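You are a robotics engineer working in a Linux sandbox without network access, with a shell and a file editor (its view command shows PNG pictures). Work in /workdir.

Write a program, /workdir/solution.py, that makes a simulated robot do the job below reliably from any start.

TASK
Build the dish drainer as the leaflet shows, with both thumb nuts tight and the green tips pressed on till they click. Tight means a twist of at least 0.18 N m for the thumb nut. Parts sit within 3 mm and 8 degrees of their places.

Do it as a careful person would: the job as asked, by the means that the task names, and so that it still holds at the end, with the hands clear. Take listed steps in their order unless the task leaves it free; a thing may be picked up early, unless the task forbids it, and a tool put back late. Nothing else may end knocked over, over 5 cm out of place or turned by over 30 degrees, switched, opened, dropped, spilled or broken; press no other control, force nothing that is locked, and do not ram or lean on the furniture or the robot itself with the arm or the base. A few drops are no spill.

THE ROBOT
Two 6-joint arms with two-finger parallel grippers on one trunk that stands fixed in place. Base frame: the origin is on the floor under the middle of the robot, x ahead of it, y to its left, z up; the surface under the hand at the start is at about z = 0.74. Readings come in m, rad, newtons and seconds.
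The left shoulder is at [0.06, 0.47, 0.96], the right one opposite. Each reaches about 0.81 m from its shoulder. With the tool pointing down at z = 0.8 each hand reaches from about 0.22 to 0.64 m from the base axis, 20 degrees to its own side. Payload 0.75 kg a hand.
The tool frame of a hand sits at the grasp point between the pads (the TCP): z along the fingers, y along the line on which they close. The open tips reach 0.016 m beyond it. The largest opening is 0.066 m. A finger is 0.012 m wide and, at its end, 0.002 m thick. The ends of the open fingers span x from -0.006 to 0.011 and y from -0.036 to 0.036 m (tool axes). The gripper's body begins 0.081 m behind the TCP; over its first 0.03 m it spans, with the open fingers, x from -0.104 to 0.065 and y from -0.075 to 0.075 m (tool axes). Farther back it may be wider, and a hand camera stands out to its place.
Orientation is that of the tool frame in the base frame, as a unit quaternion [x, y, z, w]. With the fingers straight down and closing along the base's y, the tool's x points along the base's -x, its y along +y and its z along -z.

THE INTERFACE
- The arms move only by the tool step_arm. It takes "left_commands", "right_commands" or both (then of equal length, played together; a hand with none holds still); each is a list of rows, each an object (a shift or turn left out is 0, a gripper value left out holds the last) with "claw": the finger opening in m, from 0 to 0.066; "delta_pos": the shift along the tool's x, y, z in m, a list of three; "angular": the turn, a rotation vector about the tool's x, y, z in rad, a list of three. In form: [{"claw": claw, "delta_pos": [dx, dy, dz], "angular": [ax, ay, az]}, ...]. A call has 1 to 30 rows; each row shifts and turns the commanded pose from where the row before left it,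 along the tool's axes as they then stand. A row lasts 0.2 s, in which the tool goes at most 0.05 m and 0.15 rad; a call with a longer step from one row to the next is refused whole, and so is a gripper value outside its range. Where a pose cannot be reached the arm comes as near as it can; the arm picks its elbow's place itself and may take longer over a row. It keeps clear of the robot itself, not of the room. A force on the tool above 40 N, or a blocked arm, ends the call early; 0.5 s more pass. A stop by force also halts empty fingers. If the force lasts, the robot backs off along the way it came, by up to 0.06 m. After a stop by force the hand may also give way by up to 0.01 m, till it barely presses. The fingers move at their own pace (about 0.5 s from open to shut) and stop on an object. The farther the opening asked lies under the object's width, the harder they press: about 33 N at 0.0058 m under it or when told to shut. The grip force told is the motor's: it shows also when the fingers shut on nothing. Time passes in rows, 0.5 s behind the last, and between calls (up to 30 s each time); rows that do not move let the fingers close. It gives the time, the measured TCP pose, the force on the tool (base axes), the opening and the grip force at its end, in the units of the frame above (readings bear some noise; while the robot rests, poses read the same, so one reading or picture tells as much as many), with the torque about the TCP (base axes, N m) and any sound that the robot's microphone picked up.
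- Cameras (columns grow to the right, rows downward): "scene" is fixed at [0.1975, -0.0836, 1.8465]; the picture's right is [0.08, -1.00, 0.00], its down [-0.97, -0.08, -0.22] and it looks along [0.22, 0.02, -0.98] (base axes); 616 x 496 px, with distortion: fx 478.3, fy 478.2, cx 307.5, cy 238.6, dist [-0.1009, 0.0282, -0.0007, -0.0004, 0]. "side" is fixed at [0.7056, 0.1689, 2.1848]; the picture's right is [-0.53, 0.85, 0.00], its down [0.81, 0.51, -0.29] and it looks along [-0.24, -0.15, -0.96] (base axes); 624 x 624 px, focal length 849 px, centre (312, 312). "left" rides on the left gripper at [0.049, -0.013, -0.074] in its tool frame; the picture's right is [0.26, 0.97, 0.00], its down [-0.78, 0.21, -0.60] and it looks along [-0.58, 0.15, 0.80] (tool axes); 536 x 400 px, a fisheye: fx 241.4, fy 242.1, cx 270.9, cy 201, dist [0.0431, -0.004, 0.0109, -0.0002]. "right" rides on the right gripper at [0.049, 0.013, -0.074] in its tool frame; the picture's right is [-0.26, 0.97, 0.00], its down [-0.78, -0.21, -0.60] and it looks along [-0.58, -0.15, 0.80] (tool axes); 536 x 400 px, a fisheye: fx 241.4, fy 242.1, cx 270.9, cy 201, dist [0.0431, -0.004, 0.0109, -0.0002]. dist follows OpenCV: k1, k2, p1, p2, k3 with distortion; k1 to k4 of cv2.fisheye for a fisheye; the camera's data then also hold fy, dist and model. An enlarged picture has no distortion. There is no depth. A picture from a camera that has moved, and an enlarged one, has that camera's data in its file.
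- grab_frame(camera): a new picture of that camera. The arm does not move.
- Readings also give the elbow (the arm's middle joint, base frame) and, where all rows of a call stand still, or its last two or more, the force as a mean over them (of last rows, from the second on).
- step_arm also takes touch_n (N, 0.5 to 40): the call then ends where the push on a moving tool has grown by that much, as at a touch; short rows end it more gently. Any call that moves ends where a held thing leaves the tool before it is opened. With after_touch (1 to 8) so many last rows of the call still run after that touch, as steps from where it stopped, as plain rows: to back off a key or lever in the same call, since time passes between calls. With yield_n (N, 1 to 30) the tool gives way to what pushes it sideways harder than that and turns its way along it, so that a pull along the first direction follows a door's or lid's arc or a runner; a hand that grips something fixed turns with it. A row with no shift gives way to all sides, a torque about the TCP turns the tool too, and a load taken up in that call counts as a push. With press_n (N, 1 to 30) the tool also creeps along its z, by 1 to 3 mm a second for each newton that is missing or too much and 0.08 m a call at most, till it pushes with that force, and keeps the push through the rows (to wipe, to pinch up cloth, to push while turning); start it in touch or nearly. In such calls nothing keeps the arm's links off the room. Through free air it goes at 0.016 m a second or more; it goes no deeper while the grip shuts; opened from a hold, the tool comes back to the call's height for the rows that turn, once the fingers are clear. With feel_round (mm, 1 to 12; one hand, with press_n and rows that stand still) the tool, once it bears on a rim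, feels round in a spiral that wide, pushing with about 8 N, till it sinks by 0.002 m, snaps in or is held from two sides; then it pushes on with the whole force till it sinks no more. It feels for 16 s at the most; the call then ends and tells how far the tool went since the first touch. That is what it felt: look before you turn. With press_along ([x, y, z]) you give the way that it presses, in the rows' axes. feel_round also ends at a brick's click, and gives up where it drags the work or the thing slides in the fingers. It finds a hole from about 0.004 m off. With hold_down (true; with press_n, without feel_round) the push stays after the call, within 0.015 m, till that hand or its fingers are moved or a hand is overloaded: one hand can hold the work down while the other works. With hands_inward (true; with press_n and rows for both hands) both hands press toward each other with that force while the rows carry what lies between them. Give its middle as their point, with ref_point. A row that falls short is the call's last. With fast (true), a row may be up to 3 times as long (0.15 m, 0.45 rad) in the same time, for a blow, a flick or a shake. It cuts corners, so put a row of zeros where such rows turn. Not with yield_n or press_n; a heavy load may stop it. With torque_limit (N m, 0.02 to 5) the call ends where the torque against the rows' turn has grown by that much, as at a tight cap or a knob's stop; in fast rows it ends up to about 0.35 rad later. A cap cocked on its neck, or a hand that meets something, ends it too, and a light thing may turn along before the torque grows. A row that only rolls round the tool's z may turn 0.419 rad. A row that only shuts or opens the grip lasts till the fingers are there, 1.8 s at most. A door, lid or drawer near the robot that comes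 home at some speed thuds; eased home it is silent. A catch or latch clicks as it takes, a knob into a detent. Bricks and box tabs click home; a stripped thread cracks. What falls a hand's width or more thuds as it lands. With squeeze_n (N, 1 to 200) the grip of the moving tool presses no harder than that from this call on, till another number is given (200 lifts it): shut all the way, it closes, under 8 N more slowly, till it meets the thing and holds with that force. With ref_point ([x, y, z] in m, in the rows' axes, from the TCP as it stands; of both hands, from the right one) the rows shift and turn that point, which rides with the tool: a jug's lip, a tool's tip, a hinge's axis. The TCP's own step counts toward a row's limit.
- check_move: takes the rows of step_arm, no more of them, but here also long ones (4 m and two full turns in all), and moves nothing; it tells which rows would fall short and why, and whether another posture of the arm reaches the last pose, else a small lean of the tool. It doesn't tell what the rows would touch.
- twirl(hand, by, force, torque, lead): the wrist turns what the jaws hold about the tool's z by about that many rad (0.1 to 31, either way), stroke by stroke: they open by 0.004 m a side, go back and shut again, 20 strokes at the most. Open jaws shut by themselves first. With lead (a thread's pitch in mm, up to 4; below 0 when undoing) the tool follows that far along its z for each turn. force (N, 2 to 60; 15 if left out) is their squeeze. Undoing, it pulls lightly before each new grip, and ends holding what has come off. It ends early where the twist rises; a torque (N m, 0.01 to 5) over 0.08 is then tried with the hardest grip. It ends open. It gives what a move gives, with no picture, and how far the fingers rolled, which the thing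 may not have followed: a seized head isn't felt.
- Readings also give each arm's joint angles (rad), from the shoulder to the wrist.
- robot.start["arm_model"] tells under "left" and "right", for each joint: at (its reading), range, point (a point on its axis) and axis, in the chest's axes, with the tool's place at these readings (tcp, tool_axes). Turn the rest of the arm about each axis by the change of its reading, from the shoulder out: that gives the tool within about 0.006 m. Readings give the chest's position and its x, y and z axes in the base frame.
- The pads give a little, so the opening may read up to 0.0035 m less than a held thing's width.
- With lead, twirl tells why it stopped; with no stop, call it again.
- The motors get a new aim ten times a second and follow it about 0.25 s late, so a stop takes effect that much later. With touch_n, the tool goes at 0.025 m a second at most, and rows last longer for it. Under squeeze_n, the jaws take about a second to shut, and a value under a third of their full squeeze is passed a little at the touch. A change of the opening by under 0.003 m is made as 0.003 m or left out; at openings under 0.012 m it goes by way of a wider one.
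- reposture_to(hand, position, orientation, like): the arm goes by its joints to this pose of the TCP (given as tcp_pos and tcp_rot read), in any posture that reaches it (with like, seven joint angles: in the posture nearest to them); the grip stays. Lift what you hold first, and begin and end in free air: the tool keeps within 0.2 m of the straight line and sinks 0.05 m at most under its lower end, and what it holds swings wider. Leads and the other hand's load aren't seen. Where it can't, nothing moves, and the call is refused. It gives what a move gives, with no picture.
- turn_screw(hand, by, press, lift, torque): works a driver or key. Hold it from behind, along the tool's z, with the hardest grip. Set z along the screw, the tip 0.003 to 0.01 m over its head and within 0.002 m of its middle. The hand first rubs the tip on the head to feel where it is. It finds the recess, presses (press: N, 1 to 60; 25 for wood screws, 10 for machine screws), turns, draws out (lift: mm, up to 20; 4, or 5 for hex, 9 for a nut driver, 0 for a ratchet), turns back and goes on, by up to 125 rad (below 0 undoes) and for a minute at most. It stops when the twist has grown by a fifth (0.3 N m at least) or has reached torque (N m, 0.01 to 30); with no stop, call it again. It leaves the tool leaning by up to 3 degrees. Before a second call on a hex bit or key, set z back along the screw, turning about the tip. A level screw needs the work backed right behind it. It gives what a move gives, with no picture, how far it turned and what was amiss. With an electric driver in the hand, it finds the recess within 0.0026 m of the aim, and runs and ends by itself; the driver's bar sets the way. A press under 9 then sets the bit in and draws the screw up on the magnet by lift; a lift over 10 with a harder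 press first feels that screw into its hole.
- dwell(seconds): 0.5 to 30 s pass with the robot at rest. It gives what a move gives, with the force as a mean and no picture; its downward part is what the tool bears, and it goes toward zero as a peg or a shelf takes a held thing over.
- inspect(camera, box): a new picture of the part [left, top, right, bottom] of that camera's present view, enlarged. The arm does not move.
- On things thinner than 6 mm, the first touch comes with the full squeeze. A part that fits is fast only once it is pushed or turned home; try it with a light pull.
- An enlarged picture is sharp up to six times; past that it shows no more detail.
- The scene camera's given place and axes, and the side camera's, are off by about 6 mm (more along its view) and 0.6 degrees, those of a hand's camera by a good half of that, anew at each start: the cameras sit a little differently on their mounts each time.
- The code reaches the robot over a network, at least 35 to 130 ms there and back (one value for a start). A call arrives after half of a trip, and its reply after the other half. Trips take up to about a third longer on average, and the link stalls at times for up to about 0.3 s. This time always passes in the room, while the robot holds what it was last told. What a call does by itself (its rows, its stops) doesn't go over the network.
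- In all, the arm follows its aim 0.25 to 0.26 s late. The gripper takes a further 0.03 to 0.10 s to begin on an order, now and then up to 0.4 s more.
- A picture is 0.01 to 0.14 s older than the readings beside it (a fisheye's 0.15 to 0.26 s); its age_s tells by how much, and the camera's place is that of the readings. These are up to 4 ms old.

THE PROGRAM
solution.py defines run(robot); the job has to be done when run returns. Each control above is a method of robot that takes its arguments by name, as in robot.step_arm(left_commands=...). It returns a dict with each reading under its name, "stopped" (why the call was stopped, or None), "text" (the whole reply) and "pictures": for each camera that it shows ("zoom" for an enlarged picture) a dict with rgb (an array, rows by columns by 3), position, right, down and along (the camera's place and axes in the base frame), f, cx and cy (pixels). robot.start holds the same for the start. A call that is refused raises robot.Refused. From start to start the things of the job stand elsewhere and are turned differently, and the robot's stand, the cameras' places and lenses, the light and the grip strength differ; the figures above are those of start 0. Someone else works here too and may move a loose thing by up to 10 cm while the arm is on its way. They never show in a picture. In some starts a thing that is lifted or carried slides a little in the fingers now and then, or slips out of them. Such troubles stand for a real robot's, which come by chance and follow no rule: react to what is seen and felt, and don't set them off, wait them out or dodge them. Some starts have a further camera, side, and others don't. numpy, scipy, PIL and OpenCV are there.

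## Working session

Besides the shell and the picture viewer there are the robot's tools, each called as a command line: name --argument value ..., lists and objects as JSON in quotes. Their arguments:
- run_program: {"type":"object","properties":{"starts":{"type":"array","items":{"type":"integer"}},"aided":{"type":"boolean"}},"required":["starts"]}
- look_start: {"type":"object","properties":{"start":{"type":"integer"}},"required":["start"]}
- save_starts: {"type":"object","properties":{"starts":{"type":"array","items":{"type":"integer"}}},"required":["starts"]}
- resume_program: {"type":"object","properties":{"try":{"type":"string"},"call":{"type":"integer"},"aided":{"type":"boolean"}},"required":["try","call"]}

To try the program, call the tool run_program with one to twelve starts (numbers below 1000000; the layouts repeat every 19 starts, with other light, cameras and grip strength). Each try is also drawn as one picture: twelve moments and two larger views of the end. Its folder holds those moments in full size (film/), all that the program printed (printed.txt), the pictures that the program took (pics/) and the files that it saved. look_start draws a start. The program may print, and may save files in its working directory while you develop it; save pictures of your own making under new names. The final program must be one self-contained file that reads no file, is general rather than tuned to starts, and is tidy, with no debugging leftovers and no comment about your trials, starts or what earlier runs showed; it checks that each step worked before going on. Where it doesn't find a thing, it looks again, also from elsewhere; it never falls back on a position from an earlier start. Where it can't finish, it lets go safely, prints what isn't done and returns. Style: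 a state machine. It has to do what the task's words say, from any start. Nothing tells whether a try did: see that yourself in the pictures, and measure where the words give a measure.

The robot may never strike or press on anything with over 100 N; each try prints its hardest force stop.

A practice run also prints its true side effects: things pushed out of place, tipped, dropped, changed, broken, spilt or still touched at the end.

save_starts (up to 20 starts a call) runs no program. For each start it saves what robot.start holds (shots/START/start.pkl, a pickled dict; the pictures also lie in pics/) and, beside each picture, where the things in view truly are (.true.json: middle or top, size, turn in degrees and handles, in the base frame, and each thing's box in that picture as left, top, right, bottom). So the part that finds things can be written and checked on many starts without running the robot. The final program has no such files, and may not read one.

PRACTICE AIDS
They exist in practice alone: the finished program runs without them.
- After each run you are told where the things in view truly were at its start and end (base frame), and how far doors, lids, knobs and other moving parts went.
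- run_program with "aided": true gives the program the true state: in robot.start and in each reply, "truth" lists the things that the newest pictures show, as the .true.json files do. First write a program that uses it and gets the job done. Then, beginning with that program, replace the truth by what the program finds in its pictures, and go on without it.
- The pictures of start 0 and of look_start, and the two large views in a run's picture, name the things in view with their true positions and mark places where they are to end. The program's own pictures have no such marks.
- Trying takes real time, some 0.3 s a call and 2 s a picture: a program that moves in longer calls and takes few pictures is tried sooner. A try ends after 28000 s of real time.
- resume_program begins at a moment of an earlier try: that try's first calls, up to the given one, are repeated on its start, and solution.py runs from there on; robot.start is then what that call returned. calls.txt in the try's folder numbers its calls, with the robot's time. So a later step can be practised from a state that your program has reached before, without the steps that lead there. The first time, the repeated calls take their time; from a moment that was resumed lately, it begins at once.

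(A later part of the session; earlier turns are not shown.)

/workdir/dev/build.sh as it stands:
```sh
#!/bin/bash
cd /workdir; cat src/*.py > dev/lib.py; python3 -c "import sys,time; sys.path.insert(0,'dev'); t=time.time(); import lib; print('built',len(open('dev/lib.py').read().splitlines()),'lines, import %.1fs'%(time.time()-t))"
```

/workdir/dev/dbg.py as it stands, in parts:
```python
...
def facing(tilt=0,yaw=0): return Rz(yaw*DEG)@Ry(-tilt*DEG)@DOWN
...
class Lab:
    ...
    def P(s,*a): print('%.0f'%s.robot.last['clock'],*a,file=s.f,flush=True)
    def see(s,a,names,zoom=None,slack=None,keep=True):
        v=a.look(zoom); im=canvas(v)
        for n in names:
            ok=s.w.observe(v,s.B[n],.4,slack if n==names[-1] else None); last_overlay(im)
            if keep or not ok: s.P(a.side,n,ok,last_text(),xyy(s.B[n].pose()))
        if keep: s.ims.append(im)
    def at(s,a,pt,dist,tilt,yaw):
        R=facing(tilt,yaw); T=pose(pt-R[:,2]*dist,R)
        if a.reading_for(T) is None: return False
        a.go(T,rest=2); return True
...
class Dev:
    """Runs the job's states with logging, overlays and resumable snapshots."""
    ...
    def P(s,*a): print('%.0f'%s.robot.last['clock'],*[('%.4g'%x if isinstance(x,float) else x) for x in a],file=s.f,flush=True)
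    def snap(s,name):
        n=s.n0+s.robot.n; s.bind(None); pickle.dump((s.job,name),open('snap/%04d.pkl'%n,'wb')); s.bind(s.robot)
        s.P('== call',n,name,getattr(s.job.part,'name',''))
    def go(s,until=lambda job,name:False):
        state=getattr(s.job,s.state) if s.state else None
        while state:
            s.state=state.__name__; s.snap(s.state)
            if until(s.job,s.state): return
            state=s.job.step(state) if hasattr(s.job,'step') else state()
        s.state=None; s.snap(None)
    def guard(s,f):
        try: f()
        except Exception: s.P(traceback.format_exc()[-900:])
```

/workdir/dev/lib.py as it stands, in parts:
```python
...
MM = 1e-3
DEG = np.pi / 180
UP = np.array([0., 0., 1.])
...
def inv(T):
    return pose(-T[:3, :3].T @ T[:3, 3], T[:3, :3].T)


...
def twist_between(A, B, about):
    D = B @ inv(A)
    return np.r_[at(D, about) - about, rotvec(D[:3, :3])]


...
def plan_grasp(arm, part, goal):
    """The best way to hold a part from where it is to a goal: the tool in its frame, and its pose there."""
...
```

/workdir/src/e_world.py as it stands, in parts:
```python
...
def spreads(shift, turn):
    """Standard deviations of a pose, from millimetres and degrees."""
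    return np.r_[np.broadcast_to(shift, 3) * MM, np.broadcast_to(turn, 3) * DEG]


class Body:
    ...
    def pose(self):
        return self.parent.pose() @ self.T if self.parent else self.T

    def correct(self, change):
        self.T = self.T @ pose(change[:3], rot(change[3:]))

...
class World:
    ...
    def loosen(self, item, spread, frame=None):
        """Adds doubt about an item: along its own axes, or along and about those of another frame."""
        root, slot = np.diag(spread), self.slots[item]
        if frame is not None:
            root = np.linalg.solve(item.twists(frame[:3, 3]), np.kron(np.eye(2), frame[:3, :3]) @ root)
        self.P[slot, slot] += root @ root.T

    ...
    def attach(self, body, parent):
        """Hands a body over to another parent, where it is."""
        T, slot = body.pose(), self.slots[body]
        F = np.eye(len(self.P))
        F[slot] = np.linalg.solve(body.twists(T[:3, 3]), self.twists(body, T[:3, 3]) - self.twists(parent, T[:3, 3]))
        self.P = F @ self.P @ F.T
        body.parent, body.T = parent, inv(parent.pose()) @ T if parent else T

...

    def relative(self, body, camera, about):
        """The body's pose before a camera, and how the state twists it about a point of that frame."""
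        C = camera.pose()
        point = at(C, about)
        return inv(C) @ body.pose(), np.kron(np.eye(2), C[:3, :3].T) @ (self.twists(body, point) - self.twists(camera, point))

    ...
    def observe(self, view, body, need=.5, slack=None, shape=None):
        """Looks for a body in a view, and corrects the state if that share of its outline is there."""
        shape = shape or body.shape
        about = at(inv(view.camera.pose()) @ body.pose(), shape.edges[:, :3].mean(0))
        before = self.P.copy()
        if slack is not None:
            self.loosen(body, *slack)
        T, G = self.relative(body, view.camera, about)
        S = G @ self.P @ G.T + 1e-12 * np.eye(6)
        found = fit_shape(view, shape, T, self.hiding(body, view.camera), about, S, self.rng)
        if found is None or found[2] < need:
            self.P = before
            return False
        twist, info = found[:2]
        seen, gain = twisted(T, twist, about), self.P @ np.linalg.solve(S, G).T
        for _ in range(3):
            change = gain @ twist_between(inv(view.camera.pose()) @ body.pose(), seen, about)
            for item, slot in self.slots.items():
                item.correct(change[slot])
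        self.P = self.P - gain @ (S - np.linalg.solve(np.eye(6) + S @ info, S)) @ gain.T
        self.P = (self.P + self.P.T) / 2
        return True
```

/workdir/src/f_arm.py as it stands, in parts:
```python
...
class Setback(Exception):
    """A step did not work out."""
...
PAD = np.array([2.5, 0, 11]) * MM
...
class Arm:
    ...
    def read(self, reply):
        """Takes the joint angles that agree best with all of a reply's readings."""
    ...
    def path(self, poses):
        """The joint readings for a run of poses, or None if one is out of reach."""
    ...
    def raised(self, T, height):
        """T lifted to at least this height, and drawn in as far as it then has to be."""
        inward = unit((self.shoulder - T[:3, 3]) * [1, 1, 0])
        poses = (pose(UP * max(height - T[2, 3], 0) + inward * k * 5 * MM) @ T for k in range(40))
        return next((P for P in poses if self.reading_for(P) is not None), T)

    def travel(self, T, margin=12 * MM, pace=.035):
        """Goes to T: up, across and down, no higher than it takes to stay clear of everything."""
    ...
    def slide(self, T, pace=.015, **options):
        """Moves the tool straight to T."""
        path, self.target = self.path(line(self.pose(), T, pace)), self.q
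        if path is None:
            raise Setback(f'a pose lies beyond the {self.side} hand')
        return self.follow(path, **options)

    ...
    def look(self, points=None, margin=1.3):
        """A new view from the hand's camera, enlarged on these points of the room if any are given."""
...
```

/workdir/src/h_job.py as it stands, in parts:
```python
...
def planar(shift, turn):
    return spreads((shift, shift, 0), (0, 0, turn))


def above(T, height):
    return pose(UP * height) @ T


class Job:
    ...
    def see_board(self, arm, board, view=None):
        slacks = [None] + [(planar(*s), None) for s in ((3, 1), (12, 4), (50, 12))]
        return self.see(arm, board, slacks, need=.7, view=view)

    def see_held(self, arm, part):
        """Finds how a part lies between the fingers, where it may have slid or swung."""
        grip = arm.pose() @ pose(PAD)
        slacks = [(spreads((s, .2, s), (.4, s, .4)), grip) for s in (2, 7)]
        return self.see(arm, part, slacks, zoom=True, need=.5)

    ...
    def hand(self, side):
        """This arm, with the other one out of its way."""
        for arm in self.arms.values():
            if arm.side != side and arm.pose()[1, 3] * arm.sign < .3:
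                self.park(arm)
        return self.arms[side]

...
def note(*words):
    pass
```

```bash
cd /workdir; cat src/f_arm.py src/g_kinds.py src/h_job.py; cat dev/dbg.py; cat solution.py
```

```text
# ---------------------------------------------------------------- the arms

class Setback(Exception):
    """A step did not work out."""


def box(x, y, z):
    return solid(list(itertools.product(x, y, z)))


# The hand in the tool's frame. PAD is where the toed-in fingers touch what they hold.
PAD = np.array([2.5, 0, 11]) * MM
FINGER = solid([(x, y, z) for z, xs, ys in ((16.3, (-2, 7.5), (0, 1.8)), (-30, (-19, 18), (5, 22)),
                                            (-55, (-25, 30), (7, 29)), (-81, (-20, 20), (7, 29)))
                for x in xs for y in ys])
PALM = (box((-35, 35), (-75, 75), (-115, -81)) + box((-35, 35), (-45, 45), (-230, -115))
        + box((-104, -35), (-25, 25), (-140, -81)) + Shape(skin=box((38, 66), (-24, 24), (-95, -66)).skin))


def make_hand(width):
    finger = FINGER.moved(pose((0, width / 2, 0)))
    return PALM + finger + finger.moved(np.diag([1., -1., 1., 1.]))


class Arm:
    """One arm: its readings, the errors in them, and its moves in true poses."""

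    OFFSET = np.array([1.5, 1.5, 2, 3, 2, 2]) * DEG       # how far a joint's reading may be off
    FLEX = np.array([0, 2, 5, 5, 8, 0]) * 1e-3            # ... and how much more for each N m
    PLAY = np.array([.5, .5, .7, 1.2, 1.2, 1.5]) * 1e-3   # ... and what changes as it moves
    GIVE = np.array([10, 2.5, 2, 11, 9, 50]) * 1e-3       # how far a joint yields to each N m
    FRICTION = np.array([3, 12, 6.5, 2, 3, 3]) * 1e-3     # how far a moving joint trails its aim

    def __init__(self, robot, world, side):
        self.robot, self.world, self.side, self.parent = robot, world, side, None
        self.sign = 1 if side == 'left' else -1
        self.shoulder = np.array([.06, .47 * self.sign, .96])
        self.errors = np.zeros((3, 6))
        world.add(self, np.r_[self.OFFSET, self.FLEX, self.PLAY])
        self.q, self.bias, self.claw = None, np.zeros(6), .066
        self.read(robot.start)
        self.adopt()
        picture = robot.start['pictures'][side]
        self.lens = View(picture, None)
        mount = inv(self.forward(self.q)) @ camera_pose(picture)
        self.camera = world.add(Body(side, None, self, mount), spreads(3.5, .4))

    def forward(self, q):
        return chain(self.shoulder, q)[0]

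    def read(self, reply):
        """Takes the joint angles that agree best with all of a reply's readings."""
        value = {key: np.array(reply[f'{self.side}_{key}'], float)
                 for key in ('joint angles', 'tcp_pos', 'tcp_rot', 'elbow', 'width', 'grip_force', 'wrist_force')}
        q = value['joint angles'][[0, 1, 3, 4, 5, 6]] * [-self.sign, 1, 1, -self.sign, 1, -self.sign]
        T, _, points = chain(self.shoulder, q)
        told = pose(value['tcp_pos'], Rotation.from_quat(value['tcp_rot']).as_matrix())
        J = np.vstack([np.eye(6), joint_twists(self.shoulder, q, T[:3, 3]),
                       joint_twists(self.shoulder, q, points[2])[:3] * (np.arange(6) < 2)])
        misfit = np.r_[np.zeros(6), twist_between(T, told, T[:3, 3]), value['elbow'] - points[2]]
        noise = np.repeat([6e-4, 1e-4, 7e-4, 2e-4], [6, 3, 3, 3])
        q = q + np.linalg.lstsq(J / noise[:, None], misfit / noise, rcond=None)[0]
        if self.q is not None:
            self.renew_play(np.exp(-np.maximum(np.abs(q - self.q) - .002, 0).sum() / .6))
        self.q, self.torques = q, gravity_torques(self.shoulder, q)
        self.width, self.grip, self.force = float(value['width']), float(value['grip_force']), value['wrist_force']
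        self.shape = make_hand(self.width)
        return reply

    def renew_play(self, kept):
        """The part of the reading error that no model explains changes as the arm moves."""
        slot = self.world.slots[self]
        play = slice(slot.stop - 6, slot.stop)
        self.errors[2] *= kept
        self.world.P[play] *= kept
        self.world.P[:, play] *= kept
        self.world.P[play, play] += np.diag(self.PLAY ** 2 * (1 - kept ** 2))

    def error(self, torques):
        return self.errors[0] + self.errors[1] * torques + self.errors[2]

    def joints(self):
        return self.q + self.error(self.torques)

    def pose(self):
        return self.forward(self.joints())

    def correct(self, change):
        self.errors += change.reshape(3, 6)

    def twists(self, about):
        J = joint_twists(self.shoulder, self.joints(), about)
        return np.hstack([J, J * self.torques, J])

    def reading_for(self, T, near=None):
        """The joint readings at which the tool truly is at T, or None if it cannot get there."""
        q = solve_joints(self.shoulder, T, self.q if near is None else near)
        if q is None:
            return None
        q = q - self.error(gravity_torques(self.shoulder, q))
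        return q if np.all((q > JOINT_LOW) & (q < JOINT_HIGH)) else None

    def aim_for(self, q):
        """The command under which the arm hangs at these joint readings."""
        return q - self.GIVE * gravity_torques(self.shoulder, q) + self.bias

    def adopt(self):
        """Assumes that the command has been set back to where the arm is."""
        self.target, self.aim, self.synced = self.q, self.q, False

    def sync(self):
        """Makes the command known again, by giving it outright. For free air only."""
        aim = self.aim_for(self.q)
        T = self.forward(aim)
        self.read(self.robot.reposture_to(hand=self.side, position=T[:3, 3].tolist(),
                                          orientation=Rotation.from_matrix(T[:3, :3]).as_quat().tolist()))
        self.target, self.aim, self.synced = self.q, aim, True

    def sweep(self, start, goal, pace):
        """Joint angles from start to goal, spaced within a row's limits."""
        poses = [self.forward(q) for q in np.linspace(start, goal, 7)]
        steps = [twist_between(A, B, A[:3, 3]) for A, B in zip(poses, poses[1:])]
        count = 6 * max(max(norm(s[:3]) / pace, norm(s[3:]) / .14) for s in steps)
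        return list(np.linspace(start, goal, int(count) + 2)[1:])

    def send(self, aims, **options):
        """Takes the command through these joint angles."""
        path = [self.aim]
        for aim in aims:
            path += self.sweep(path[-1], aim, .047)
        steps = [inv(self.forward(a)) @ self.forward(b) for a, b in zip(path, path[1:])]
        rows = [{'claw': self.claw, 'delta_pos': T[:3, 3].tolist(), 'angular': rotvec(T[:3, :3]).tolist()}
                for T in steps]
        self.aim = path[-1]
        for first in range(0, len(rows), 30):
            reply = self.read(self.robot.step_arm(**{f'{self.side}_commands': rows[first:first + 30]}, **options))
            if reply['stopped']:
                self.adopt()
                break
        return reply

    def follow(self, path, push=None, rest=2):
        """Moves through joint readings, leading each joint by its friction; push is a force and its point."""
        aims, lead = [], np.zeros(6)
        for k, q in enumerate(path):
            lead = np.clip(lead + (q - self.target) / .003, -1, 1)
            load = 0 if push is None else joint_twists(self.shoulder, q, push[1])[:3].T @ push[0]
            aims.append(self.aim_for(q) + self.FRICTION * lead + self.GIVE * load * min(1, (k + 1) / 3))
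            self.target = q
        return self.send(aims + aims[-1:] * rest + [aims[-1] - self.FRICTION * lead])

    def path(self, poses):
        """The joint readings for a run of poses, or None if one is out of reach."""
        path = [self.q]
        for T in poses:
            path.append(self.reading_for(T, path[-1]))
            if path[-1] is None:
                return None
        return path[1:]

    def held(self):
        return [body for body in self.world.slots if body.parent is self and body.shape]

    def raised(self, T, height):
        """T lifted to at least this height, and drawn in as far as it then has to be."""
        inward = unit((self.shoulder - T[:3, 3]) * [1, 1, 0])
        poses = (pose(UP * max(height - T[2, 3], 0) + inward * k * 5 * MM) @ T for k in range(40))
        return next((P for P in poses if self.reading_for(P) is not None), T)

    def travel(self, T, margin=12 * MM, pace=.035):
        """Goes to T: up, across and down, no higher than it takes to stay clear of everything."""
        if not self.synced:
            self.slide(self.raised(self.pose(), self.pose()[2, 3] + .03))
            self.sync()
        start, held = self.pose(), self.held()
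        movers = [(make_hand(max(self.width, self.claw)), np.eye(4))] + [(body.shape, body.T) for body in held]
        for height in np.arange(min(start[2, 3], T[2, 3]), 1.15, .02):
            A, B = self.raised(start, height), self.raised(T, height)
            up, down = self.path(line(start, A, .02)), self.path([B] + line(B, T, .02))
            if up is None or down is None:
                continue
            across = self.sweep(up[-1], down[0], pace)
            tools = (self.forward(q + self.error(self.torques)) for q in across[::-1] + up[-1:])
            if all(self.world.clearance([(shape, tool @ P) for shape, P in movers], [self, *held]) > margin
                   for tool in tools):
                self.target = self.q
                return self.follow(up + across + down[1:])
        raise Setback(f'the {self.side} hand found no free way')

    def slide(self, T, pace=.015, **options):
        """Moves the tool straight to T."""
        path, self.target = self.path(line(self.pose(), T, pace)), self.q
        if path is None:
            raise Setback(f'a pose lies beyond the {self.side} hand')
        return self.follow(path, **options)

    def settle(self, T, point, within, tries=6):
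        """Steers a point that rides with the tool to where it would be with the tool at T."""
        goal = self.reading_for(T)
        weights = np.array([1, 1, .5, .1, .1, .15]) / within
        for _ in range(tries):
            J = weights[:, None] * joint_twists(self.shoulder, self.q, point)
            miss = J @ (goal - self.q)
            if norm(miss) < 1:
                return True
            choices = [np.array(c, bool) for c in itertools.product((0, 1), repeat=6)][1:]
            steps = [np.linalg.lstsq(J * c, miss, rcond=None)[0] for c in choices]
            step = min(steps, key=lambda s: norm(miss - J @ s) ** 2 + norm(.0025 * norm(J.T) * (np.abs(s) > 1e-6)) ** 2)
            self.target, wanted = self.q, self.q + step
            self.follow([wanted])
            self.bias += .35 * np.clip(wanted - self.q, -.01, .01)
        return False

    def set_claw(self, width, **options):
        self.claw = width
        return self.send([self.aim] * 3, **options)

    def look(self, points=None, margin=1.3):
        """A new view from the hand's camera, enlarged on these points of the room if any are given."""
        if points is None:
            return View(self.robot.grab_frame(camera=self.side)['pictures'][self.side], self.camera)
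        uv = self.lens.pixels(at(inv(self.camera.pose()), points))
        half = np.clip(np.ptp(uv, axis=0).max() * margin / 2 + 8, 45, 190)
        middle = np.clip((uv.min(0) + uv.max(0)) / 2, half, self.lens.size - half)
        box = np.r_[middle - half, middle + half].astype(int).tolist()
        return View(self.robot.inspect(camera=self.side, box=box)['pictures']['zoom'], self.camera)


# ---------------------------------------------------------------- how each kind of part is handled

def facing(tilt, yaw):
    """The tool pointing down, leant forward by the tilt and then turned by the yaw (degrees)."""
    return Rz(yaw * DEG) @ Ry(-tilt * DEG) @ DOWN


ROUND, SQUARE, ALONG, ACROSS = range(0, 360, 15), (0, 90, 180, 270), (0, 180), (90, 270)


class Kind:
    """A kind of part: its shape, where the fingers take it, and the turns that leave it the same."""

    def __init__(self, name, shape, width, grips, yaws, depth, tilts=range(0, 41, 5)):
        self.name, self.shape, self.width, self.depth = name, shape, width * MM, depth * MM
        self.turns = [pose(R=Rz((yaw - yaws[0]) * DEG)) for yaw in yaws]
        self.grasps = [(tilt / 20 + k / 4, mm(*grip, facing(tilt, yaw)) @ pose(-PAD))
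                       for k, grip in enumerate(grips) for yaw in yaws for tilt in tilts]


POSTS = Kind('post', POST, 14, [(0, 0, 85), (0, 0, 100), (0, 0, 115)], SQUARE, 15)
RAILS = Kind('rail', RAIL, 24, [(x * side, 0, 6) for x in (30, 45, 60) for side in (1, -1)], ALONG, 20)
NUTS = Kind('thumb nut', NUT, 28, [(0, 0, 9)], ROUND, 8, tilts=[0])
CUPS = Kind('cup', CUP, 55.8, [(0, 0, 68)], ALONG, 15)
DIVIDERS = Kind('divider', DIVIDER, 12, [(0, 0, 93)], ACROSS, 78)
HOOPS = Kind('hoop', HOOP, 12, [(0, 0, 88)], ACROSS, 15)
PEGS = Kind('peg', PEG, 14, [(0, 0, 65), (0, 0, 80), (0, 0, 92)], ROUND, 15)
TIPS = Kind('tip', TIP, 19.2, [(0, 0, 11)], ROUND, 12)


class Part(Body):
    """A part with its seat in the base's frame and the hand that puts it there."""

    def __init__(self, kind, parent, T, seat, side):
        super().__init__(kind.name, kind.shape, parent, T)
        self.kind, self.seat, self.side, self.fitted = kind, seat, side, False


def make_parts(left, right):
    """All parts in the leaflet's order, each at its usual place on its tray."""
    turned, posts = Rz(np.pi / 2), POST_HOLES.items()
    middle = np.mean(list(POST_HOLES.values()), 0)
    return ([Part(POSTS, right, mm(29.6, y, -15), mm(*hole, -15), side) for y, (side, hole) in zip((40, 100), posts)]
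            + [Part(RAILS, right, mm(89.5, 0, 8, turned), mm(*middle, 110.5), 'right')]
            + [Part(NUTS, right, mm(31, y), mm(*hole, 122.5), side) for y, (side, hole) in zip((-100, -35), posts)]
            + [Part(CUPS, left, mm(-55, 80), mm(*POCKET, -15), 'right')]
            + [Part(DIVIDERS, left, mm(59.5, 79.5, -15, turned), mm(*POCKET, -12), 'right')]
            + [Part(HOOPS, left, mm(86 - 44 * k, -60, -15), mm(*place, -15), 'left')
               for k, place in enumerate(HOOP_PLACES)]
            + [Part(PEGS, right, mm(-85.4, 91 - 62 * k, -15), mm(*hole, -15), 'right') for k, hole in enumerate(PEG_HOLES)]
            + [Part(TIPS, right, mm(-28.5, 69 - 58 * k), mm(*hole, 85), 'right') for k, hole in enumerate(PEG_HOLES)])


def strain(arm, T):
    """How awkward a tool pose is for an arm: infinite where it cannot work."""
    q = arm.reading_for(T, np.array([0, 0, 1.5, 0, 1.2, 0]))
    stretch = norm(T[:3, 3] + .015 * UP - T[:3, 2] * HAND - arm.shoulder)
    if q is None or stretch > .596:
        return np.inf
    return max(stretch - .565, 0) / .025 + .25 * q[5] ** 2 + .1 * q[3] ** 2 + 3 * max(.5 - q[4], 0)


def plan_grasp(arm, part, goal):
    """The best way to hold a part from where it is to a goal: the tool in its frame, and its pose there."""
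    kind, start, options = part.kind, part.pose(), []
    hand = make_hand(min(kind.width + 10 * MM, .066))
    for cost, grasp in kind.grasps:
        cost += strain(arm, start @ grasp)
        if cost < np.inf:
            options += [(cost + strain(arm, goal @ turn @ grasp), grasp, goal @ turn) for turn in kind.turns]
    best = np.inf, None
    for cost, grasp, end in sorted(options, key=lambda option: option[0])[:150]:
        if cost >= best[0]:
            break
        room = min(arm.world.clearance([(hand, T @ grasp)], [*arm.world.arms, part, part.parent]) for T in (start, end))
        cost += max(8 - room / MM, 0) / 2
        if room > 0 and cost < best[0]:
            best = cost, (grasp, end)
    if best[1] is None:
        raise Setback(f'the {arm.side} hand has no way to hold the {part.name}')
    return best[1]


# ---------------------------------------------------------------- the job

def planar(shift, turn):
    return spreads((shift, shift, 0), (0, 0, turn))


def above(T, height):
    return pose(UP * height) @ T


class Job:
    """The state machine. Each state is a method that returns the next one."""

    def __init__(self, robot):
        self.robot, self.world = robot, World()
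        self.arms = {side: Arm(robot, self.world, side) for side in ('left', 'right')}
        self.world.arms = list(self.arms.values())
        self.scene = self.world.add(Body('scene', None, None, camera_pose(robot.start['pictures']['scene'])),
                                    spreads((6, 6, 9), .6))
        self.world.add(Body('table', box((150, 900), (-800, 800), (700, 740)), None, np.eye(4)), np.zeros(6))
        self.base, self.trays, self.parts, self.part = None, {}, [], None

    # ---- seeing

    def see(self, arm, body, slacks=(None,), zoom=False, need=.6, view=None):
        """Looks for a body with a hand's camera, allowing for ever more change."""
        view = view or arm.look(at(body.pose(), body.shape.edges[:, :3]) if zoom else None)
        return any(self.world.observe(view, body, need, slack) for slack in slacks)

    def see_board(self, arm, board, view=None):
        slacks = [None] + [(planar(*s), None) for s in ((3, 1), (12, 4), (50, 12))]
        return self.see(arm, board, slacks, need=.7, view=view)

    def see_held(self, arm, part):
        """Finds how a part lies between the fingers, where it may have slid or swung."""
        grip = arm.pose() @ pose(PAD)
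        slacks = [(spreads((s, .2, s), (.4, s, .4)), grip) for s in (2, 7)]
        return self.see(arm, part, slacks, zoom=True, need=.5)

    # ---- moving

    def park(self, arm):
        arm.travel(pose((.31, .45 * arm.sign, 1.03), DOWN))

    def hand(self, side):
        """This arm, with the other one out of its way."""
        for arm in self.arms.values():
            if arm.side != side and arm.pose()[1, 3] * arm.sign < .3:
                self.park(arm)
        return self.arms[side]

    # ---- states

    def survey(self):
        """Finds the base and the trays from above, then lets each hand's camera learn its arm's errors."""
        view = View(self.robot.start['pictures']['scene'], self.scene)

        def find(name, shape, y, z):
            board = Body(name, shape, None, mm(450, y, z, Rz(-np.pi / 2)))
            self.world.add(board, spreads((60, 60, .3), (.02, .02, 7)))
            self.world.observe(view, board, need=.3)
            self.world.loosen(board, planar(4, .5))
            return board

        self.base = find('base', BASE, 0, 765)
        self.trays = {side: find('tray', TRAY, self.base.T[1, 3] / MM + 320 * arm.sign, 760)
                      for side, arm in self.arms.items()}
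        self.parts = [self.world.add(part, spreads((2, 2, .2), (1, 1, 2))) for part in make_parts(*self.trays.values())]
        for arm in self.arms.values():
            arm.sync()
        for side, tray in self.trays.items():
            arm = self.hand(side)
            for board, x, y, distance, tilt, yaw in (
                    (self.base, 20, 60, 200, 25, -30), (self.base, 0, 100, 170, 0, 50), (self.base, 0, 80, 170, 15, -80),
                    (self.base, 0, 30, 150, 35, -45), (tray, 20, 0, 220, 30, 0), (tray, 20, 0, 220, 0, 0)):
                R = facing(tilt, yaw * arm.sign)
                T = pose(board.T[:3, 3] + np.array([x, y * arm.sign, 0]) * MM - R[:, 2] * distance * MM, R)
                arm.travel(arm.raised(T, 0))
                self.see_board(arm, board)
        self.home = self.base.pose()
        return self.draw_base

    def work_pose(self):
        """The pose of the base, clear of the trays, at which both nuts lie within an upright hand's reach."""
        start = self.base.pose()
        border = BASE.edges[norm(BASE.edges[:, :2] / [.17, .11]) > .99, :3]
        border = border[np.abs(border[:, :2] / [.17, .11]).max(1) > .95]

        def room(T):
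            return min((np.abs(at(inv(tray.pose()) @ T, border)[:, :2]) - [.115, .135]).max(1).min()
                       for tray in self.trays.values())

        def beyond(T, side, place, reach):
            return max(norm((at(T, np.r_[place, 0] * MM) - self.arms[side].shoulder)[:2]) - reach, 0)

        def cost(T):
            shift = twist_between(start, T, start[:3, 3])
            return (10 * sum(beyond(T, side, hole, .558) for side, hole in POST_HOLES.items())
                    + 2 * beyond(T, 'left', HOOP_PLACES[0], .56) + np.abs(shift) @ [1, .3, 0, 0, 0, .05])

        poses = [pose((x, start[1, 3] + y, start[2, 3]), Rz(yaw * DEG)) for x in np.arange(.35, .46, .01)
                 for y in np.arange(-.05, .051, .005) for yaw in range(-104, -80, 2)]
        now = room(start) - 2 * MM
        return next((T for T in sorted(poses, key=cost)
                     if all(room(blend(start, T, s)) > min(now + .01 * s, .015) for s in (1, .75, .5, .25))), start)

    def shift_base(self, goal):
        """Takes the base by two of its peg holes and slides it over the table."""
        arm = self.hand('right')
        grasp = mm(*np.mean(PEG_HOLES[::2], 0), -5, facing(0, 180)) @ mm(-2.5, 0, -16.3)
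        arm.claw = .0635
        arm.travel(above(self.base.pose() @ grasp, .04))
        for attempt in range(5):
            if not self.see_board(arm, self.base):
                raise Setback('the base is not to be seen')
            T = self.base.pose() @ grasp
            arm.slide(above(T, .009), .008)
            arm.settle(above(T, .009), at(T, PAD), 1.2 * MM, 3)
            arm.slide(above(T, -.002), .003)
            note('pins', twist_between(T, arm.pose(), T[:3, 3])[:3] / MM, arm.force)
            if arm.pose()[2, 3] < T[2, 3] + 2 * MM:
                break
            arm.slide(above(T, .03))
        else:
            raise Setback('the fingers did not get into the holes of the base')
        arm.set_claw(0, squeeze_n=20)
        note('width', arm.width, arm.grip)
        self.world.attach(self.base, arm)
        start, end = arm.pose(), goal @ inv(self.base.T)
        end[2, 3] = start[2, 3]
        way = twist_between(start, end, start[:3, 3]) * [1, 1, 0, 0, 0, .15]
        for _ in range(40):
            left = twist_between(arm.pose(), end, start[:3, 3]) * [1, 1, 0, 0, 0, .15]
            note('left', left / MM, arm.force, arm.width, (arm.aim - arm.q) * 1e3)
            if norm(left) < 4 * MM:
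                break
            share = np.clip(1 - left @ way / (way @ way) + .015 / norm(way), 0, 1)
            aim = arm.aim + .8 * (arm.path([blend(start, end, share)])[0] - arm.q)
            arm.send([(arm.aim + aim) / 2, aim])
        arm.send([arm.aim_for(arm.q)] * 3)
        self.world.attach(self.base, None)
        T = self.base.pose()
        self.world.put(self.base, None, pose((*T[:2, 3], goal[2, 3]), Rz(yaw_of(T))), spreads((4, 4, .3), (.02, .02, 2)))
        arm.set_claw(.0635, squeeze_n=200)
        arm.slide(above(arm.pose(), .04), .006)
        if not self.see_board(arm, self.base):
            raise Setback('the base is not to be seen')
        note('base', twist_between(goal, self.base.pose(), goal[:3, 3]) * [1e3, 1e3, 1e3, 57, 57, 57])

    def draw_base(self):
        self.shift_base(self.work_pose())
        return None


def note(*words):
    pass
import sys; sys.path.insert(0,'/workdir/dev')
import lib, numpy as np, cv2, pickle
from lib import *
from PIL import Image
from mont import mont
np.set_printoptions(precision=2, suppress=True, linewidth=170)
LAST={}
_fit=lib.fit_shape
def fit_spy(view,shape,T,hulls,about,spread,rng):
    r=_fit(view,shape,T,hulls,about,spread,rng)
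    LAST.update(view=view,shape=shape,T=T,hulls=hulls,about=about,r=r,S=spread)
    return r
lib.fit_shape=fit_spy
def overlay(im,view,shape,T,hulls=(),col=None,sc=1):
    o=Outline(view,shape,T,hulls)
    if not len(o.uv): return im
    off,cl=o.offsets(2.5)
    for u,d,c in zip(o.uv,off,cl):
        u=(u+.5)*sc-.5
        cv2.circle(im,(int(u[0]*16),int(u[1]*16)),13,col or ((0,255,255) if abs(d)<1 and c>.25 else (255,0,0)),-1,cv2.LINE_AA,4)
    return im
def canvas(view,sc=1):
    return np.ascontiguousarray(cv2.resize(view.rgb.astype(np.uint8),None,fx=sc,fy=sc,interpolation=cv2.INTER_CUBIC))
def last_overlay(im=None,sc=1):
    L=LAST; im=canvas(L['view'],sc) if im is None else im
    T=L['T'] if L['r'] is None else twisted(L['T'],L['r'][0],L['about'])
    return overlay(im,L['view'],L['shape'],T,L['hulls'],sc=sc)
def last_text():
    r=LAST['r']
    return 'none' if r is None else 'sh %.2f n %d d %s %s'%(r[2],r[3],(r[0][:3]*1e3).round(1),(r[0][3:]/DEG).round(1))
def xyy(T): return '(%.1f %.1f %.1f | %.2f tilt %.2f)'%(*(T[:3,3]*1e3),yaw_of(T)/DEG,np.arccos(min(1,abs(T[2,2])))/DEG)
class Rec:
    def __init__(s,robot): s.r=robot; s.start=robot.start; s.Refused=robot.Refused; s.log=[('start',{},robot.start)]; s.n=0; s.last=robot.start
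    def __getattr__(s,k):
        f=getattr(s.r,k)
        def g(**kw):
            r=f(**kw); s.log.append((k,kw,r)); s.n+=1
            if 'clock' in r: s.last=r
            return r
        return g
    def mark(s,*a): s.log.append(('mark',a,None))
    def save(s): pickle.dump(s.log,open('log.pkl','wb'))
def facing(tilt=0,yaw=0): return Rz(yaw*DEG)@Ry(-tilt*DEG)@DOWN
LAY={'L':[('hoop%d'%k,'HOOP',mm(-90+44*k,-60,-15)) for k in range(5)]+[('cup','CUP',mm(-55,80,0)),('div','DIVIDER',mm(59.5,79.5,-15,Rz(np.pi/2)@Ry(-2.5*DEG)))],
 'R':[('peg%d'%k,'PEG',mm(-85,-95+62*k,-15)) for k in range(4)]+[('tip%d'%k,'TIP',mm(-28,-105+58*k,0)) for k in range(4)]+[('post0','POST',mm(30,40,-15)),('post1','POST',mm(30,100,-15)),('nut0','NUT',mm(30,-100,0)),('nut1','NUT',mm(30,-35,0)),('rail','RAIL',mm(90,0,8,Rz(np.pi/2)))]}
def setup(robot):
    w=World(); A={s:Arm(robot,w,s) for s in('left','right')}
    p=robot.start['pictures']['scene']; cam=w.add(Body('scene',None,None,camera_pose(p)),spreads((6,6,9),.6)); v=View(p,cam); B={}
    for n,sh,y,z in(('base',BASE,0,765),('L',TRAY,320,760),('R',TRAY,-320,760)):
        if n!='base': y+=B['base'].T[1,3]/MM
        B[n]=w.add(Body(n,sh,None,mm(450,y,z,Rz(-np.pi/2))),spreads((60,60,.3),(.02,.02,7)))
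        w.observe(v,B[n],need=.3); w.loosen(B[n],spreads((4,4,0),(0,0,.5)))
    for t in LAY:
        for n,sh,T in LAY[t]: B[n]=w.add(Body(n,getattr(lib,sh),B[t],T),spreads((2,2,.2),(1,1,2)))
    return w,A,B

class Lab:
    def __init__(s,robot):
        s.robot=Rec(robot); s.w,s.A,s.B=setup(s.robot); s.f=open('out.txt','w'); s.ims=[]; s.L,s.R=s.A['left'],s.A['right']
    def P(s,*a): print('%.0f'%s.robot.last['clock'],*a,file=s.f,flush=True)
    def see(s,a,names,zoom=None,slack=None,keep=True):
        v=a.look(zoom); im=canvas(v)
        for n in names:
            ok=s.w.observe(v,s.B[n],.4,slack if n==names[-1] else None); last_overlay(im)
            if keep or not ok: s.P(a.side,n,ok,last_text(),xyy(s.B[n].pose()))
        if keep: s.ims.append(im)
    def at(s,a,pt,dist,tilt,yaw):
        R=facing(tilt,yaw); T=pose(pt-R[:,2]*dist,R)
        if a.reading_for(T) is None: return False
        a.go(T,rest=2); return True
    def calib(s,a):
        g=a.sign; b=s.B['base'].pose()[:3,3]; t='L' if g>0 else 'R'
        for dx,dy,d,ti,ya in((.02,.06,.2,25,-30*g),(0,.1,.17,0,50*g),(0,.08,.17,15,-80*g),(.0,.03,.15,35,-45*g)):
            if s.at(a,b+[dx,dy*g,0],d,ti,ya): s.see(a,['base'],keep=False)
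        for ti,ya in((30,0),(0,0)):
            if s.at(a,s.B[t].pose()[:3,3]+[.02,0,0],.22,ti,ya): s.see(a,[t],keep=False)
    def pts(s,n): return at(s.B[n].pose(),s.B[n].shape.edges[:,:3])
    def end(s):
        s.robot.save()
        for k in range(0,len(s.ims),12): mont(s.ims[k:k+12],'m%d.png'%(k//12),4,.9)

import os,glob,traceback,time
class Dev:
    """Runs the job's states with logging, overlays and resumable snapshots."""
    def __init__(s,robot,resume=None):
        s.robot=Rec(robot); s.f=open('out.txt','w'); s.ims=[]; s.n0=0; lib.note=s.P; s.keep=True
        os.makedirs('snap',exist_ok=True); os.makedirs('ov',exist_ok=True); s.nim=0
        if resume:
            run,n=resume; s.job,s.state=pickle.load(open('/workdir/runs/%s/snap/%04d.pkl'%(run,n),'rb')); s.n0=n; s.bind(s.robot)
            for b in s.job.world.slots:
                if isinstance(b,Part): b.kind=next(k for k in vars(lib).values() if isinstance(k,Kind) and k.name==b.name); b.shape=b.kind.shape
                elif isinstance(b,Body) and b.name in('base','tray'): b.shape=BASE if b.name=='base' else TRAY
        else: s.job=Job(s.robot); s.state='survey'
        obs=World.observe
        def spy(w,view,body,need=.5,slack=None,**k):
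            ok=obs(w,view,body,need,slack,**k); name='%03d'%s.nim; s.nim+=1
            s.P('  see',name,view.camera.name[0],body.name,'OK' if ok else 'NO',last_text())
            cv2.imwrite('ov/%s.jpg'%name,last_overlay()[...,::-1],[1,88]); return ok
        World.observe=spy
    def bind(s,r):
        s.job.robot=r
        for a in s.job.arms.values(): a.robot=r
    def P(s,*a): print('%.0f'%s.robot.last['clock'],*[('%.4g'%x if isinstance(x,float) else x) for x in a],file=s.f,flush=True)
    def snap(s,name):
        n=s.n0+s.robot.n; s.bind(None); pickle.dump((s.job,name),open('snap/%04d.pkl'%n,'wb')); s.bind(s.robot)
        s.P('== call',n,name,getattr(s.job.part,'name',''))
    def go(s,until=lambda job,name:False):
        state=getattr(s.job,s.state) if s.state else None
        while state:
            s.state=state.__name__; s.snap(s.state)
            if until(s.job,s.state): return
            state=s.job.step(state) if hasattr(s.job,'step') else state()
        s.state=None; s.snap(None)
    def guard(s,f):
        try: f()
        except Exception: s.P(traceback.format_exc()[-900:])
import sys; sys.path.insert(0,'/workdir/dev')
from dbg import *
def run(robot):
    d=Dev(robot); d.guard(d.go)
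```

View /workdir/start0/pics/000_side.png

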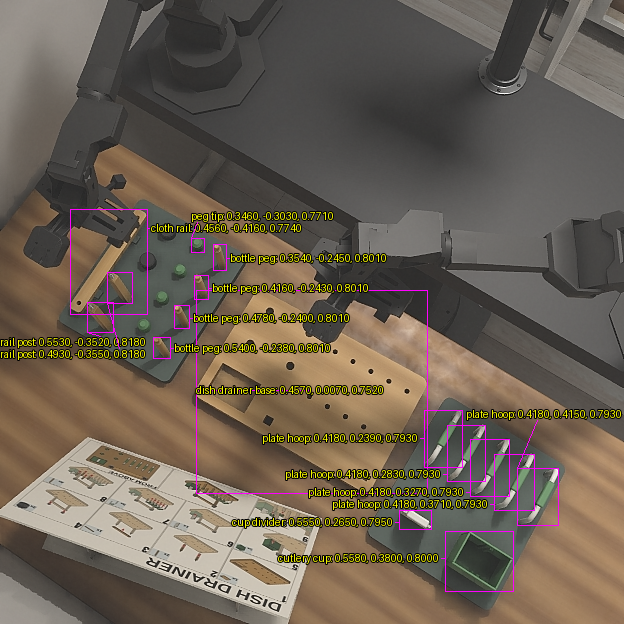

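```bash
cd /workdir; ls; ls dev runs; cat runs/016_start0/out.txt | cut -c1-170; ls runs/016_start0
```

```text
dev
pics
runs
shots
solution.py
src
start0
dev:
__pycache__
a1.pkl
a1.py
a2.py
a3.py
a4.py
build.sh
cam.py
dbg.py
dims.py
exp.py
fr.py
k1.py
kin0.py
layouts.pkl
lib.py
mont.py
o1.py
o2.py
ov.py
s1.py
s2.py
s3.py
s4.py
s5.py
s6.py
t1.py
t2.py
t3.py
t4.py
v0.py

runs:
002_start0
003_start0
004_start0
005_start0
005_start1
005_start3
006_start0
007_start1
007_start3
008_start1
008_start4
009_start1
009_start4
010_start1
011_start1
012_start1
012_start3
013_start1
014_start1
014_start3
014_start4
015_start1
016_start0
0 == call 0 survey 
0   see 000 s base OK sh 0.94 n 247 d [ -8.4 -10.3   0.5] [ 0.  -0.5 -2.4]
0   see 001 s tray OK sh 0.74 n 143 d [  5.7 -30.9   3.9] [-0.1 -0.3 -0. ]
0   see 002 s tray OK sh 0.91 n 126 d [13.6 -5.9 -2.4] [-0.  -0.1 -2. ]
5   see 003 l base OK sh 0.97 n 298 d [ 4.  -5.4 -5.3] [ 2.1  1.6 -2.5]
9   see 004 l base OK sh 0.99 n 201 d [ 2.2 -2.4 -1.7] [ 0.1 -0.1 -0.3]
15   see 005 l base OK sh 0.99 n 324 d [-0.7 -0.4 -0.1] [ 0.1 -0.1 -0.1]
18   see 006 l base OK sh 0.98 n 322 d [ 0.7  0.3 -0.1] [-0.1  0.1  0.1]
21   see 007 l tray OK sh 0.98 n 44 d [ 2.1 -0.8 -1.1] [ 0.1 -0.3  0.2]
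24   see 008 l tray OK sh 0.98 n 44 d [-1.2  0.6  1. ] [-0.1 -0.  -0.3]
28   see 009 r base OK sh 1.00 n 294 d [  2.   -1.9 -12.6] [ 1.  -0.4  3.2]
32   see 010 r base OK sh 0.98 n 202 d [ 0.8 -0.9  1.4] [-0.2 -0.2 -0.1]
38   see 011 r base OK sh 0.98 n 313 d [-1.3 -2.5 -2.2] [ 0.1  0.1 -0. ]
41   see 012 r base OK sh 0.98 n 315 d [ 0.9 -1.4 -1. ] [ 0.2  0.1 -0. ]
45   see 013 r tray NO sh 0.60 n 62 d [-3.4 -1.3 -0.3] [ 0.2  0.5 -0.3]
45   see 014 r tray NO sh 0.60 n 62 d [-3.4 -1.3 -0.3] [ 0.2  0.6 -0.3]
45   see 015 r tray NO sh 0.52 n 44 d [ 25.7  -6.9 -12. ] [ 0.   0.8 -0.4]
45   see 016 r tray NO sh 0.51 n 43 d [ 26.6  -7.4 -10.5] [ 0.1  0.7 -0.3]
48   see 017 r tray OK sh 0.99 n 66 d [-4.3 -0.5  0.4] [-0.   0.2 -0.3]
48 == call 26 draw_base 
52   see 018 r base OK sh 0.97 n 288 d [-0.1  1.5  0.1] [-0.3  0.1  0. ]
62 pins [0.46 1.09 1.54] [-4.3 -4.8  0.8]
63 width 0.058 19.8
63 left [-99.38  -0.03   0.    -0.    -0.   -43.08] [-0.5 -0.1  2. ] 0.058 [ -1.6  -15.48  -6.85   0.27  -3.02   3.69]
64 left [-98.86   0.09  -0.    -0.     0.   -42.95] [10.9 10.4  0.6] 0.058 [ 12.74 -26.19  14.42   3.25   4.16  47.72]
65 left [-91.66   0.65   0.    -0.     0.   -39.13] [12.3  8.2  1.8] 0.058 [ 20.13 -23.71   8.96   8.4   13.65  59.7 ]
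66 left [-84.61   0.6   -0.     0.     0.   -35.4 ] [12.7  8.7  3.4] 0.058 [ 28.69 -25.2   12.42  15.22   9.41  69.49]
67 left [-76.84  -0.32   0.     0.    -0.   -30.29] [13.6  6.9  1.8] 0.058 [ 37.69 -27.4   16.71  17.5    2.35  69.45]
68 left [-67.58  -0.94  -0.     0.     0.   -24.7 ] [12.7  5.1  3.5] 0.058 [ 45.19 -22.43   6.78  19.92   8.9   56.79]
69 left [-58.46  -1.93  -0.     0.     0.   -19.76] [12.2  6.6  0. ] 0.058 [ 52.07 -20.84   3.64  23.48  11.6   40.2 ]
70 left [-48.79  -2.54   0.     0.    -0.   -15.32] [13.1  2.9  4.9] 0.058 [ 59.56 -23.46   9.    21.74   4.92  25.69]
71 left [-38.29  -3.12   0.     0.    -0.   -11.79] [11.7  2.4  5.9] 0.058 [ 64.47 -27.78  16.87  21.5   -4.1   12.81]
72 left [-25.57  -2.75   0.    -0.     0.    -8.45] [12.5  4.7  1. ] 0.058 [ 64.98 -21.37   2.85  22.1    9.35   0.98]
74 left [-14.74  -2.53   0.    -0.     0.    -5.62] [12.6  2.9  2.2] 0.058 [ 66.77 -20.8    0.63  22.81  13.51   3.49]
75 left [-1.09 -1.87  0.    0.   -0.   -2.13] [12.8  3.3  2.9] 0.058 [ 63.57 -21.44   1.55  18.18   8.55   7.97]
80   see 019 r base OK sh 0.99 n 282 d [-0.4  1.  -0.8] [-0.1  0.  -0. ]
80 base [-1.67  0.79  0.26  0.    0.    0.59]
80 == call 49 None 
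calls.txt
film
film.png
out.txt
ov
pics
printed.txt
snap
solution.py
```

```bash
cd /workdir; python3 - <<'E'
import re
p='src/f_arm.py'; s=open(p).read()
s=s.replace("GIVE = np.array([10, 2.5, 2, 11, 9, 50]) * 1e-3       #","GIVE = np.array([14, 2.5, 2, 10.5, 7, 60]) * 1e-3     #")
s=s.replace('''    def set_claw(self''','''    def viewpoint(self, point, distance, R):
        """The pose at which the tool, turned to R, has a point straight before its camera."""
        return pose(point - R @ at(self.camera.T, UP * distance), R)

    def set_claw(self''')
open(p,'w').write(s)
p='src/e_world.py'; s=open(p).read()
s=s.replace('''    def relative(self, body, camera, about):''','''    def constrain(self, item, error, spread):
        """Takes in that an item's own pose is off by this error, known to within the spread."""
        slot = self.slots[item]
        gain = self.P[:, slot] @ np.linalg.inv(self.P[slot, slot] + np.diag(spread ** 2))
        self.P = self.P - gain @ self.P[slot]
        self.shift(gain @ error)

    def shift(self, change):
        for item, slot in self.slots.items():
            item.correct(change[slot])

    def relative(self, body, camera, about):''')
s=s.replace('''            change = gain @ twist_between(inv(view.camera.pose()) @ body.pose(), seen, about)
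            for item, slot in self.slots.items():
                item.correct(change[slot])
''','''            self.shift(gain @ twist_between(inv(view.camera.pose()) @ body.pose(), seen, about))
''')
open(p,'w').write(s)
p='src/h_job.py'; s=open(p).read()
old=s[s.index("            for board, x, y, distance, tilt, yaw in ("):s.index("        self.home = self.base.pose()")]
new='''            for x, y, distance, tilt, yaw in ((20, 60, 200, 25, -30), (0, 100, 170, 0, 50),
                                              (0, 80, 170, 15, -80), (0, 30, 150, 35, -45)):
                R = facing(tilt, yaw * arm.sign)
                T = pose(self.base.T[:3, 3] + np.array([x, y * arm.sign, 0]) * MM - R[:, 2] * distance * MM, R)
                arm.travel(arm.raised(T, 0))
                self.see_board(arm, self.base)
            arm.travel(arm.raised(arm.viewpoint(tray.T[:3, 3], .32, facing(-5, 0)), 0))
            view = arm.look()
            self.see_board(arm, tray, view)
            for part in self.parts:
                if part.parent is tray:
                    self.see(arm, part, view=view)
'''
s=s.replace(old,new)
s=s.replace('''    # ---- states
''','''    def pick(self, arm, part, goal):
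        """Takes a part up, in a way that suits a goal. Returns that goal as the part is to lie in it."""
        kind = part.kind
        grasp, end = plan_grasp(arm, part, goal)
        note('grasp', grasp[:3, 3] / MM, np.arccos(-grasp[2, 2]) / DEG)
        arm.claw = min(kind.width + 14 * MM, .066)
        top = kind.shape.skin[:, 2].max() - grasp[2, 3]
        arm.travel(above(part.pose() @ grasp, top + .03))
        if not self.see(arm, part, [None, (planar(4, 4),)], zoom=True):
            raise Setback(f'the {part.name} is not where it was')
        arm.slide(above(part.pose() @ grasp, .01))
        arm.slide(part.pose() @ grasp, .005)
        note('at', twist_between(part.pose() @ grasp, arm.pose(), arm.pose()[:3, 3]) * [1e3, 1e3, 1e3, 57, 57, 57])
        arm.set_claw(0)
        note('width', arm.width / MM, arm.grip, arm.force)
        if abs(arm.width - kind.width + 1.5 * MM) > 2.5 * MM:
            raise Setback(f'the fingers missed the {part.name}')
        self.world.attach(part, arm)
        arm.slide(above(arm.pose(), .035), .007)
        self.world.loosen(part, spreads((.7, 1.5, .7), (1.5, 1.5, 2)), arm.pose() @ pose(PAD))
        if not self.see_held(arm, part):
            raise Setback(f'the {part.name} is not between the fingers')
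        note('held', twist_between(inv(grasp), part.T, PAD) * [1e3, 1e3, 1e3, 57, 57, 57], arm.width / MM)
        return end

    # ---- states
''')
open(p,'w').write(s)
E
dev/build.sh
cat > solution.py <<'E'
import sys; sys.path.insert(0,'/workdir/dev')
from dbg import *
def run(robot):
    d=Dev(robot); j=d.job
    def f():
        d.go()
        arm=j.hand('right'); part=j.parts[1]
        end=j.pick(arm,part,j.base.pose()@part.seat)
        part.seat=inv(j.base.pose())@end
        arm.travel(above(end,.03)@inv(part.T))
        j.see_board(arm,j.base)
        d.snap(None)
    d.guard(f)
E
```

```text
built 1119 lines, import 1.3s
```

run_program --starts '[0,3]'

```text
start 0: the program ran to its end; ended at 103 s after 59 calls; force stops 0; side effects: dryer post0 is still touched; picture: runs/017_start0/film.png
truly, at the start (base frame, m): dish drainer base middle [0.457, 0.007, 0.752], turned -87.0 degrees; plate hoop middle [0.418, 0.415, 0.793], turned -90.0 degrees; plate hoop middle [0.418, 0.371, 0.793], turned -90.0 degrees; plate hoop middle [0.418, 0.327, 0.793], turned -90.0 degrees; plate hoop middle [0.418, 0.283, 0.793], turned -90.0 degrees; plate hoop middle [0.418, 0.239, 0.793], turned -90.0 degrees; bottle peg middle [0.354, -0.245, 0.801], turned -88.0 degrees; bottle peg middle [0.416, -0.243, 0.801], turned -88.0 degrees; bottle peg middle [0.478, -0.24, 0.801], turned -88.0 degrees; bottle peg middle [0.54, -0.238, 0.801], turned -88.0 degrees; rail post middle [0.553, -0.352, 0.818], turned -88.0 degrees; rail post middle [0.493, -0.355, 0.818], turned -88.0 degrees; cloth rail middle [0.456, -0.416, 0.774], turned 2.0 degrees; cutlery cup middle [0.558, 0.38, 0.8], turned -90.0 degrees; cup divider middle [0.555, 0.265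, 0.795], turned 0.0 degrees; peg tip middle [0.346, -0.303, 0.771], turned -88.0 degrees
truly, at the end (base frame, m): dish drainer base middle [0.368, -0.007, 0.752], turned -103.0 degrees; plate hoop middle [0.418, 0.415, 0.793], turned -90.0 degrees; plate hoop middle [0.418, 0.371, 0.793], turned -90.0 degrees; plate hoop middle [0.418, 0.327, 0.793], turned -90.0 degrees; plate hoop middle [0.418, 0.283, 0.793], turned -90.0 degrees; plate hoop middle [0.418, 0.239, 0.793], turned -90.0 degrees; bottle peg middle [0.354, -0.245, 0.801], turned -88.0 degrees; bottle peg middle [0.416, -0.243, 0.801], turned -88.0 degrees; bottle peg middle [0.478, -0.24, 0.801], turned -88.0 degrees; bottle peg middle [0.54, -0.238, 0.801], turned -88.0 degrees; rail post middle [0.44, -0.061, 0.852], turned -14.0 degrees; rail post middle [0.493, -0.355, 0.818], turned -88.0 degrees; cloth rail middle [0.456, -0.416, 0.774], turned 2.0 degrees; cutlery cup middle [0.558, 0.38, 0.8], turned -90.0 degrees; cup divider middle [0.555, 0.265, 0.795], turned 0.0 degrees; peg tip middle [0.346, -0.303, 0.771], turned -88.0 degrees

start 3: the program ran to its end; ended at 104 s after 65 calls; force stops 0; side effects: dryer post0 is still touched; picture: runs/017_start3/film.png
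truly, at the start (base frame, m): dish drainer base middle [0.466, 0.003, 0.752], turned -91.0 degrees; plate hoop middle [0.368, 0.415, 0.793], turned -90.0 degrees; plate hoop middle [0.368, 0.371, 0.793], turned -90.0 degrees; plate hoop middle [0.368, 0.327, 0.793], turned -90.0 degrees; plate hoop middle [0.368, 0.283, 0.793], turned -90.0 degrees; plate hoop middle [0.368, 0.239, 0.793], turned -90.0 degrees; bottle peg middle [0.315, -0.236, 0.801], turned -94.0 degrees; bottle peg middle [0.377, -0.24, 0.801], turned -94.0 degrees; bottle peg middle [0.438, -0.244, 0.801], turned -94.0 degrees; bottle peg middle [0.5, -0.247, 0.801], turned -94.0 degrees; rail post middle [0.502, -0.363, 0.818], turned -94.0 degrees; rail post middle [0.442, -0.359, 0.818], turned -94.0 degrees; cloth rail middle [0.399, -0.416, 0.774], turned -4.0 degrees; cutlery cup middle [0.508, 0.38, 0.8], turned -90.0 degrees; cup divider middle [0.505, 0.265, 0.795], turned 0.0 degrees; peg tip middle [0.301, -0.292, 0.771], turned -94.0 degrees
truly, at the end (base frame, m): dish drainer base middle [0.359, -0.004, 0.752], turned -104.0 degrees; plate hoop middle [0.368, 0.415, 0.793], turned -90.0 degrees; plate hoop middle [0.368, 0.371, 0.793], turned -90.0 degrees; plate hoop middle [0.368, 0.327, 0.793], turned -90.0 degrees; plate hoop middle [0.368, 0.283, 0.793], turned -90.0 degrees; plate hoop middle [0.368, 0.239, 0.793], turned -90.0 degrees; bottle peg middle [0.315, -0.236, 0.801], turned -94.0 degrees; bottle peg middle [0.377, -0.24, 0.801], turned -94.0 degrees; bottle peg middle [0.438, -0.244, 0.801], turned -94.0 degrees; bottle peg middle [0.5, -0.247, 0.801], turned -94.0 degrees; rail post middle [0.431, -0.059, 0.853], turned -14.0 degrees; rail post middle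 [0.442, -0.359, 0.818], turned -94.0 degrees; cloth rail middle [0.399, -0.416, 0.774], turned -4.0 degrees; cutlery cup middle [0.508, 0.38, 0.8], turned -90.0 degrees; cup divider middle [0.505, 0.265, 0.795], turned 0.0 degrees; peg tip middle [0.301, -0.292, 0.771], turned -94.0 degrees
```

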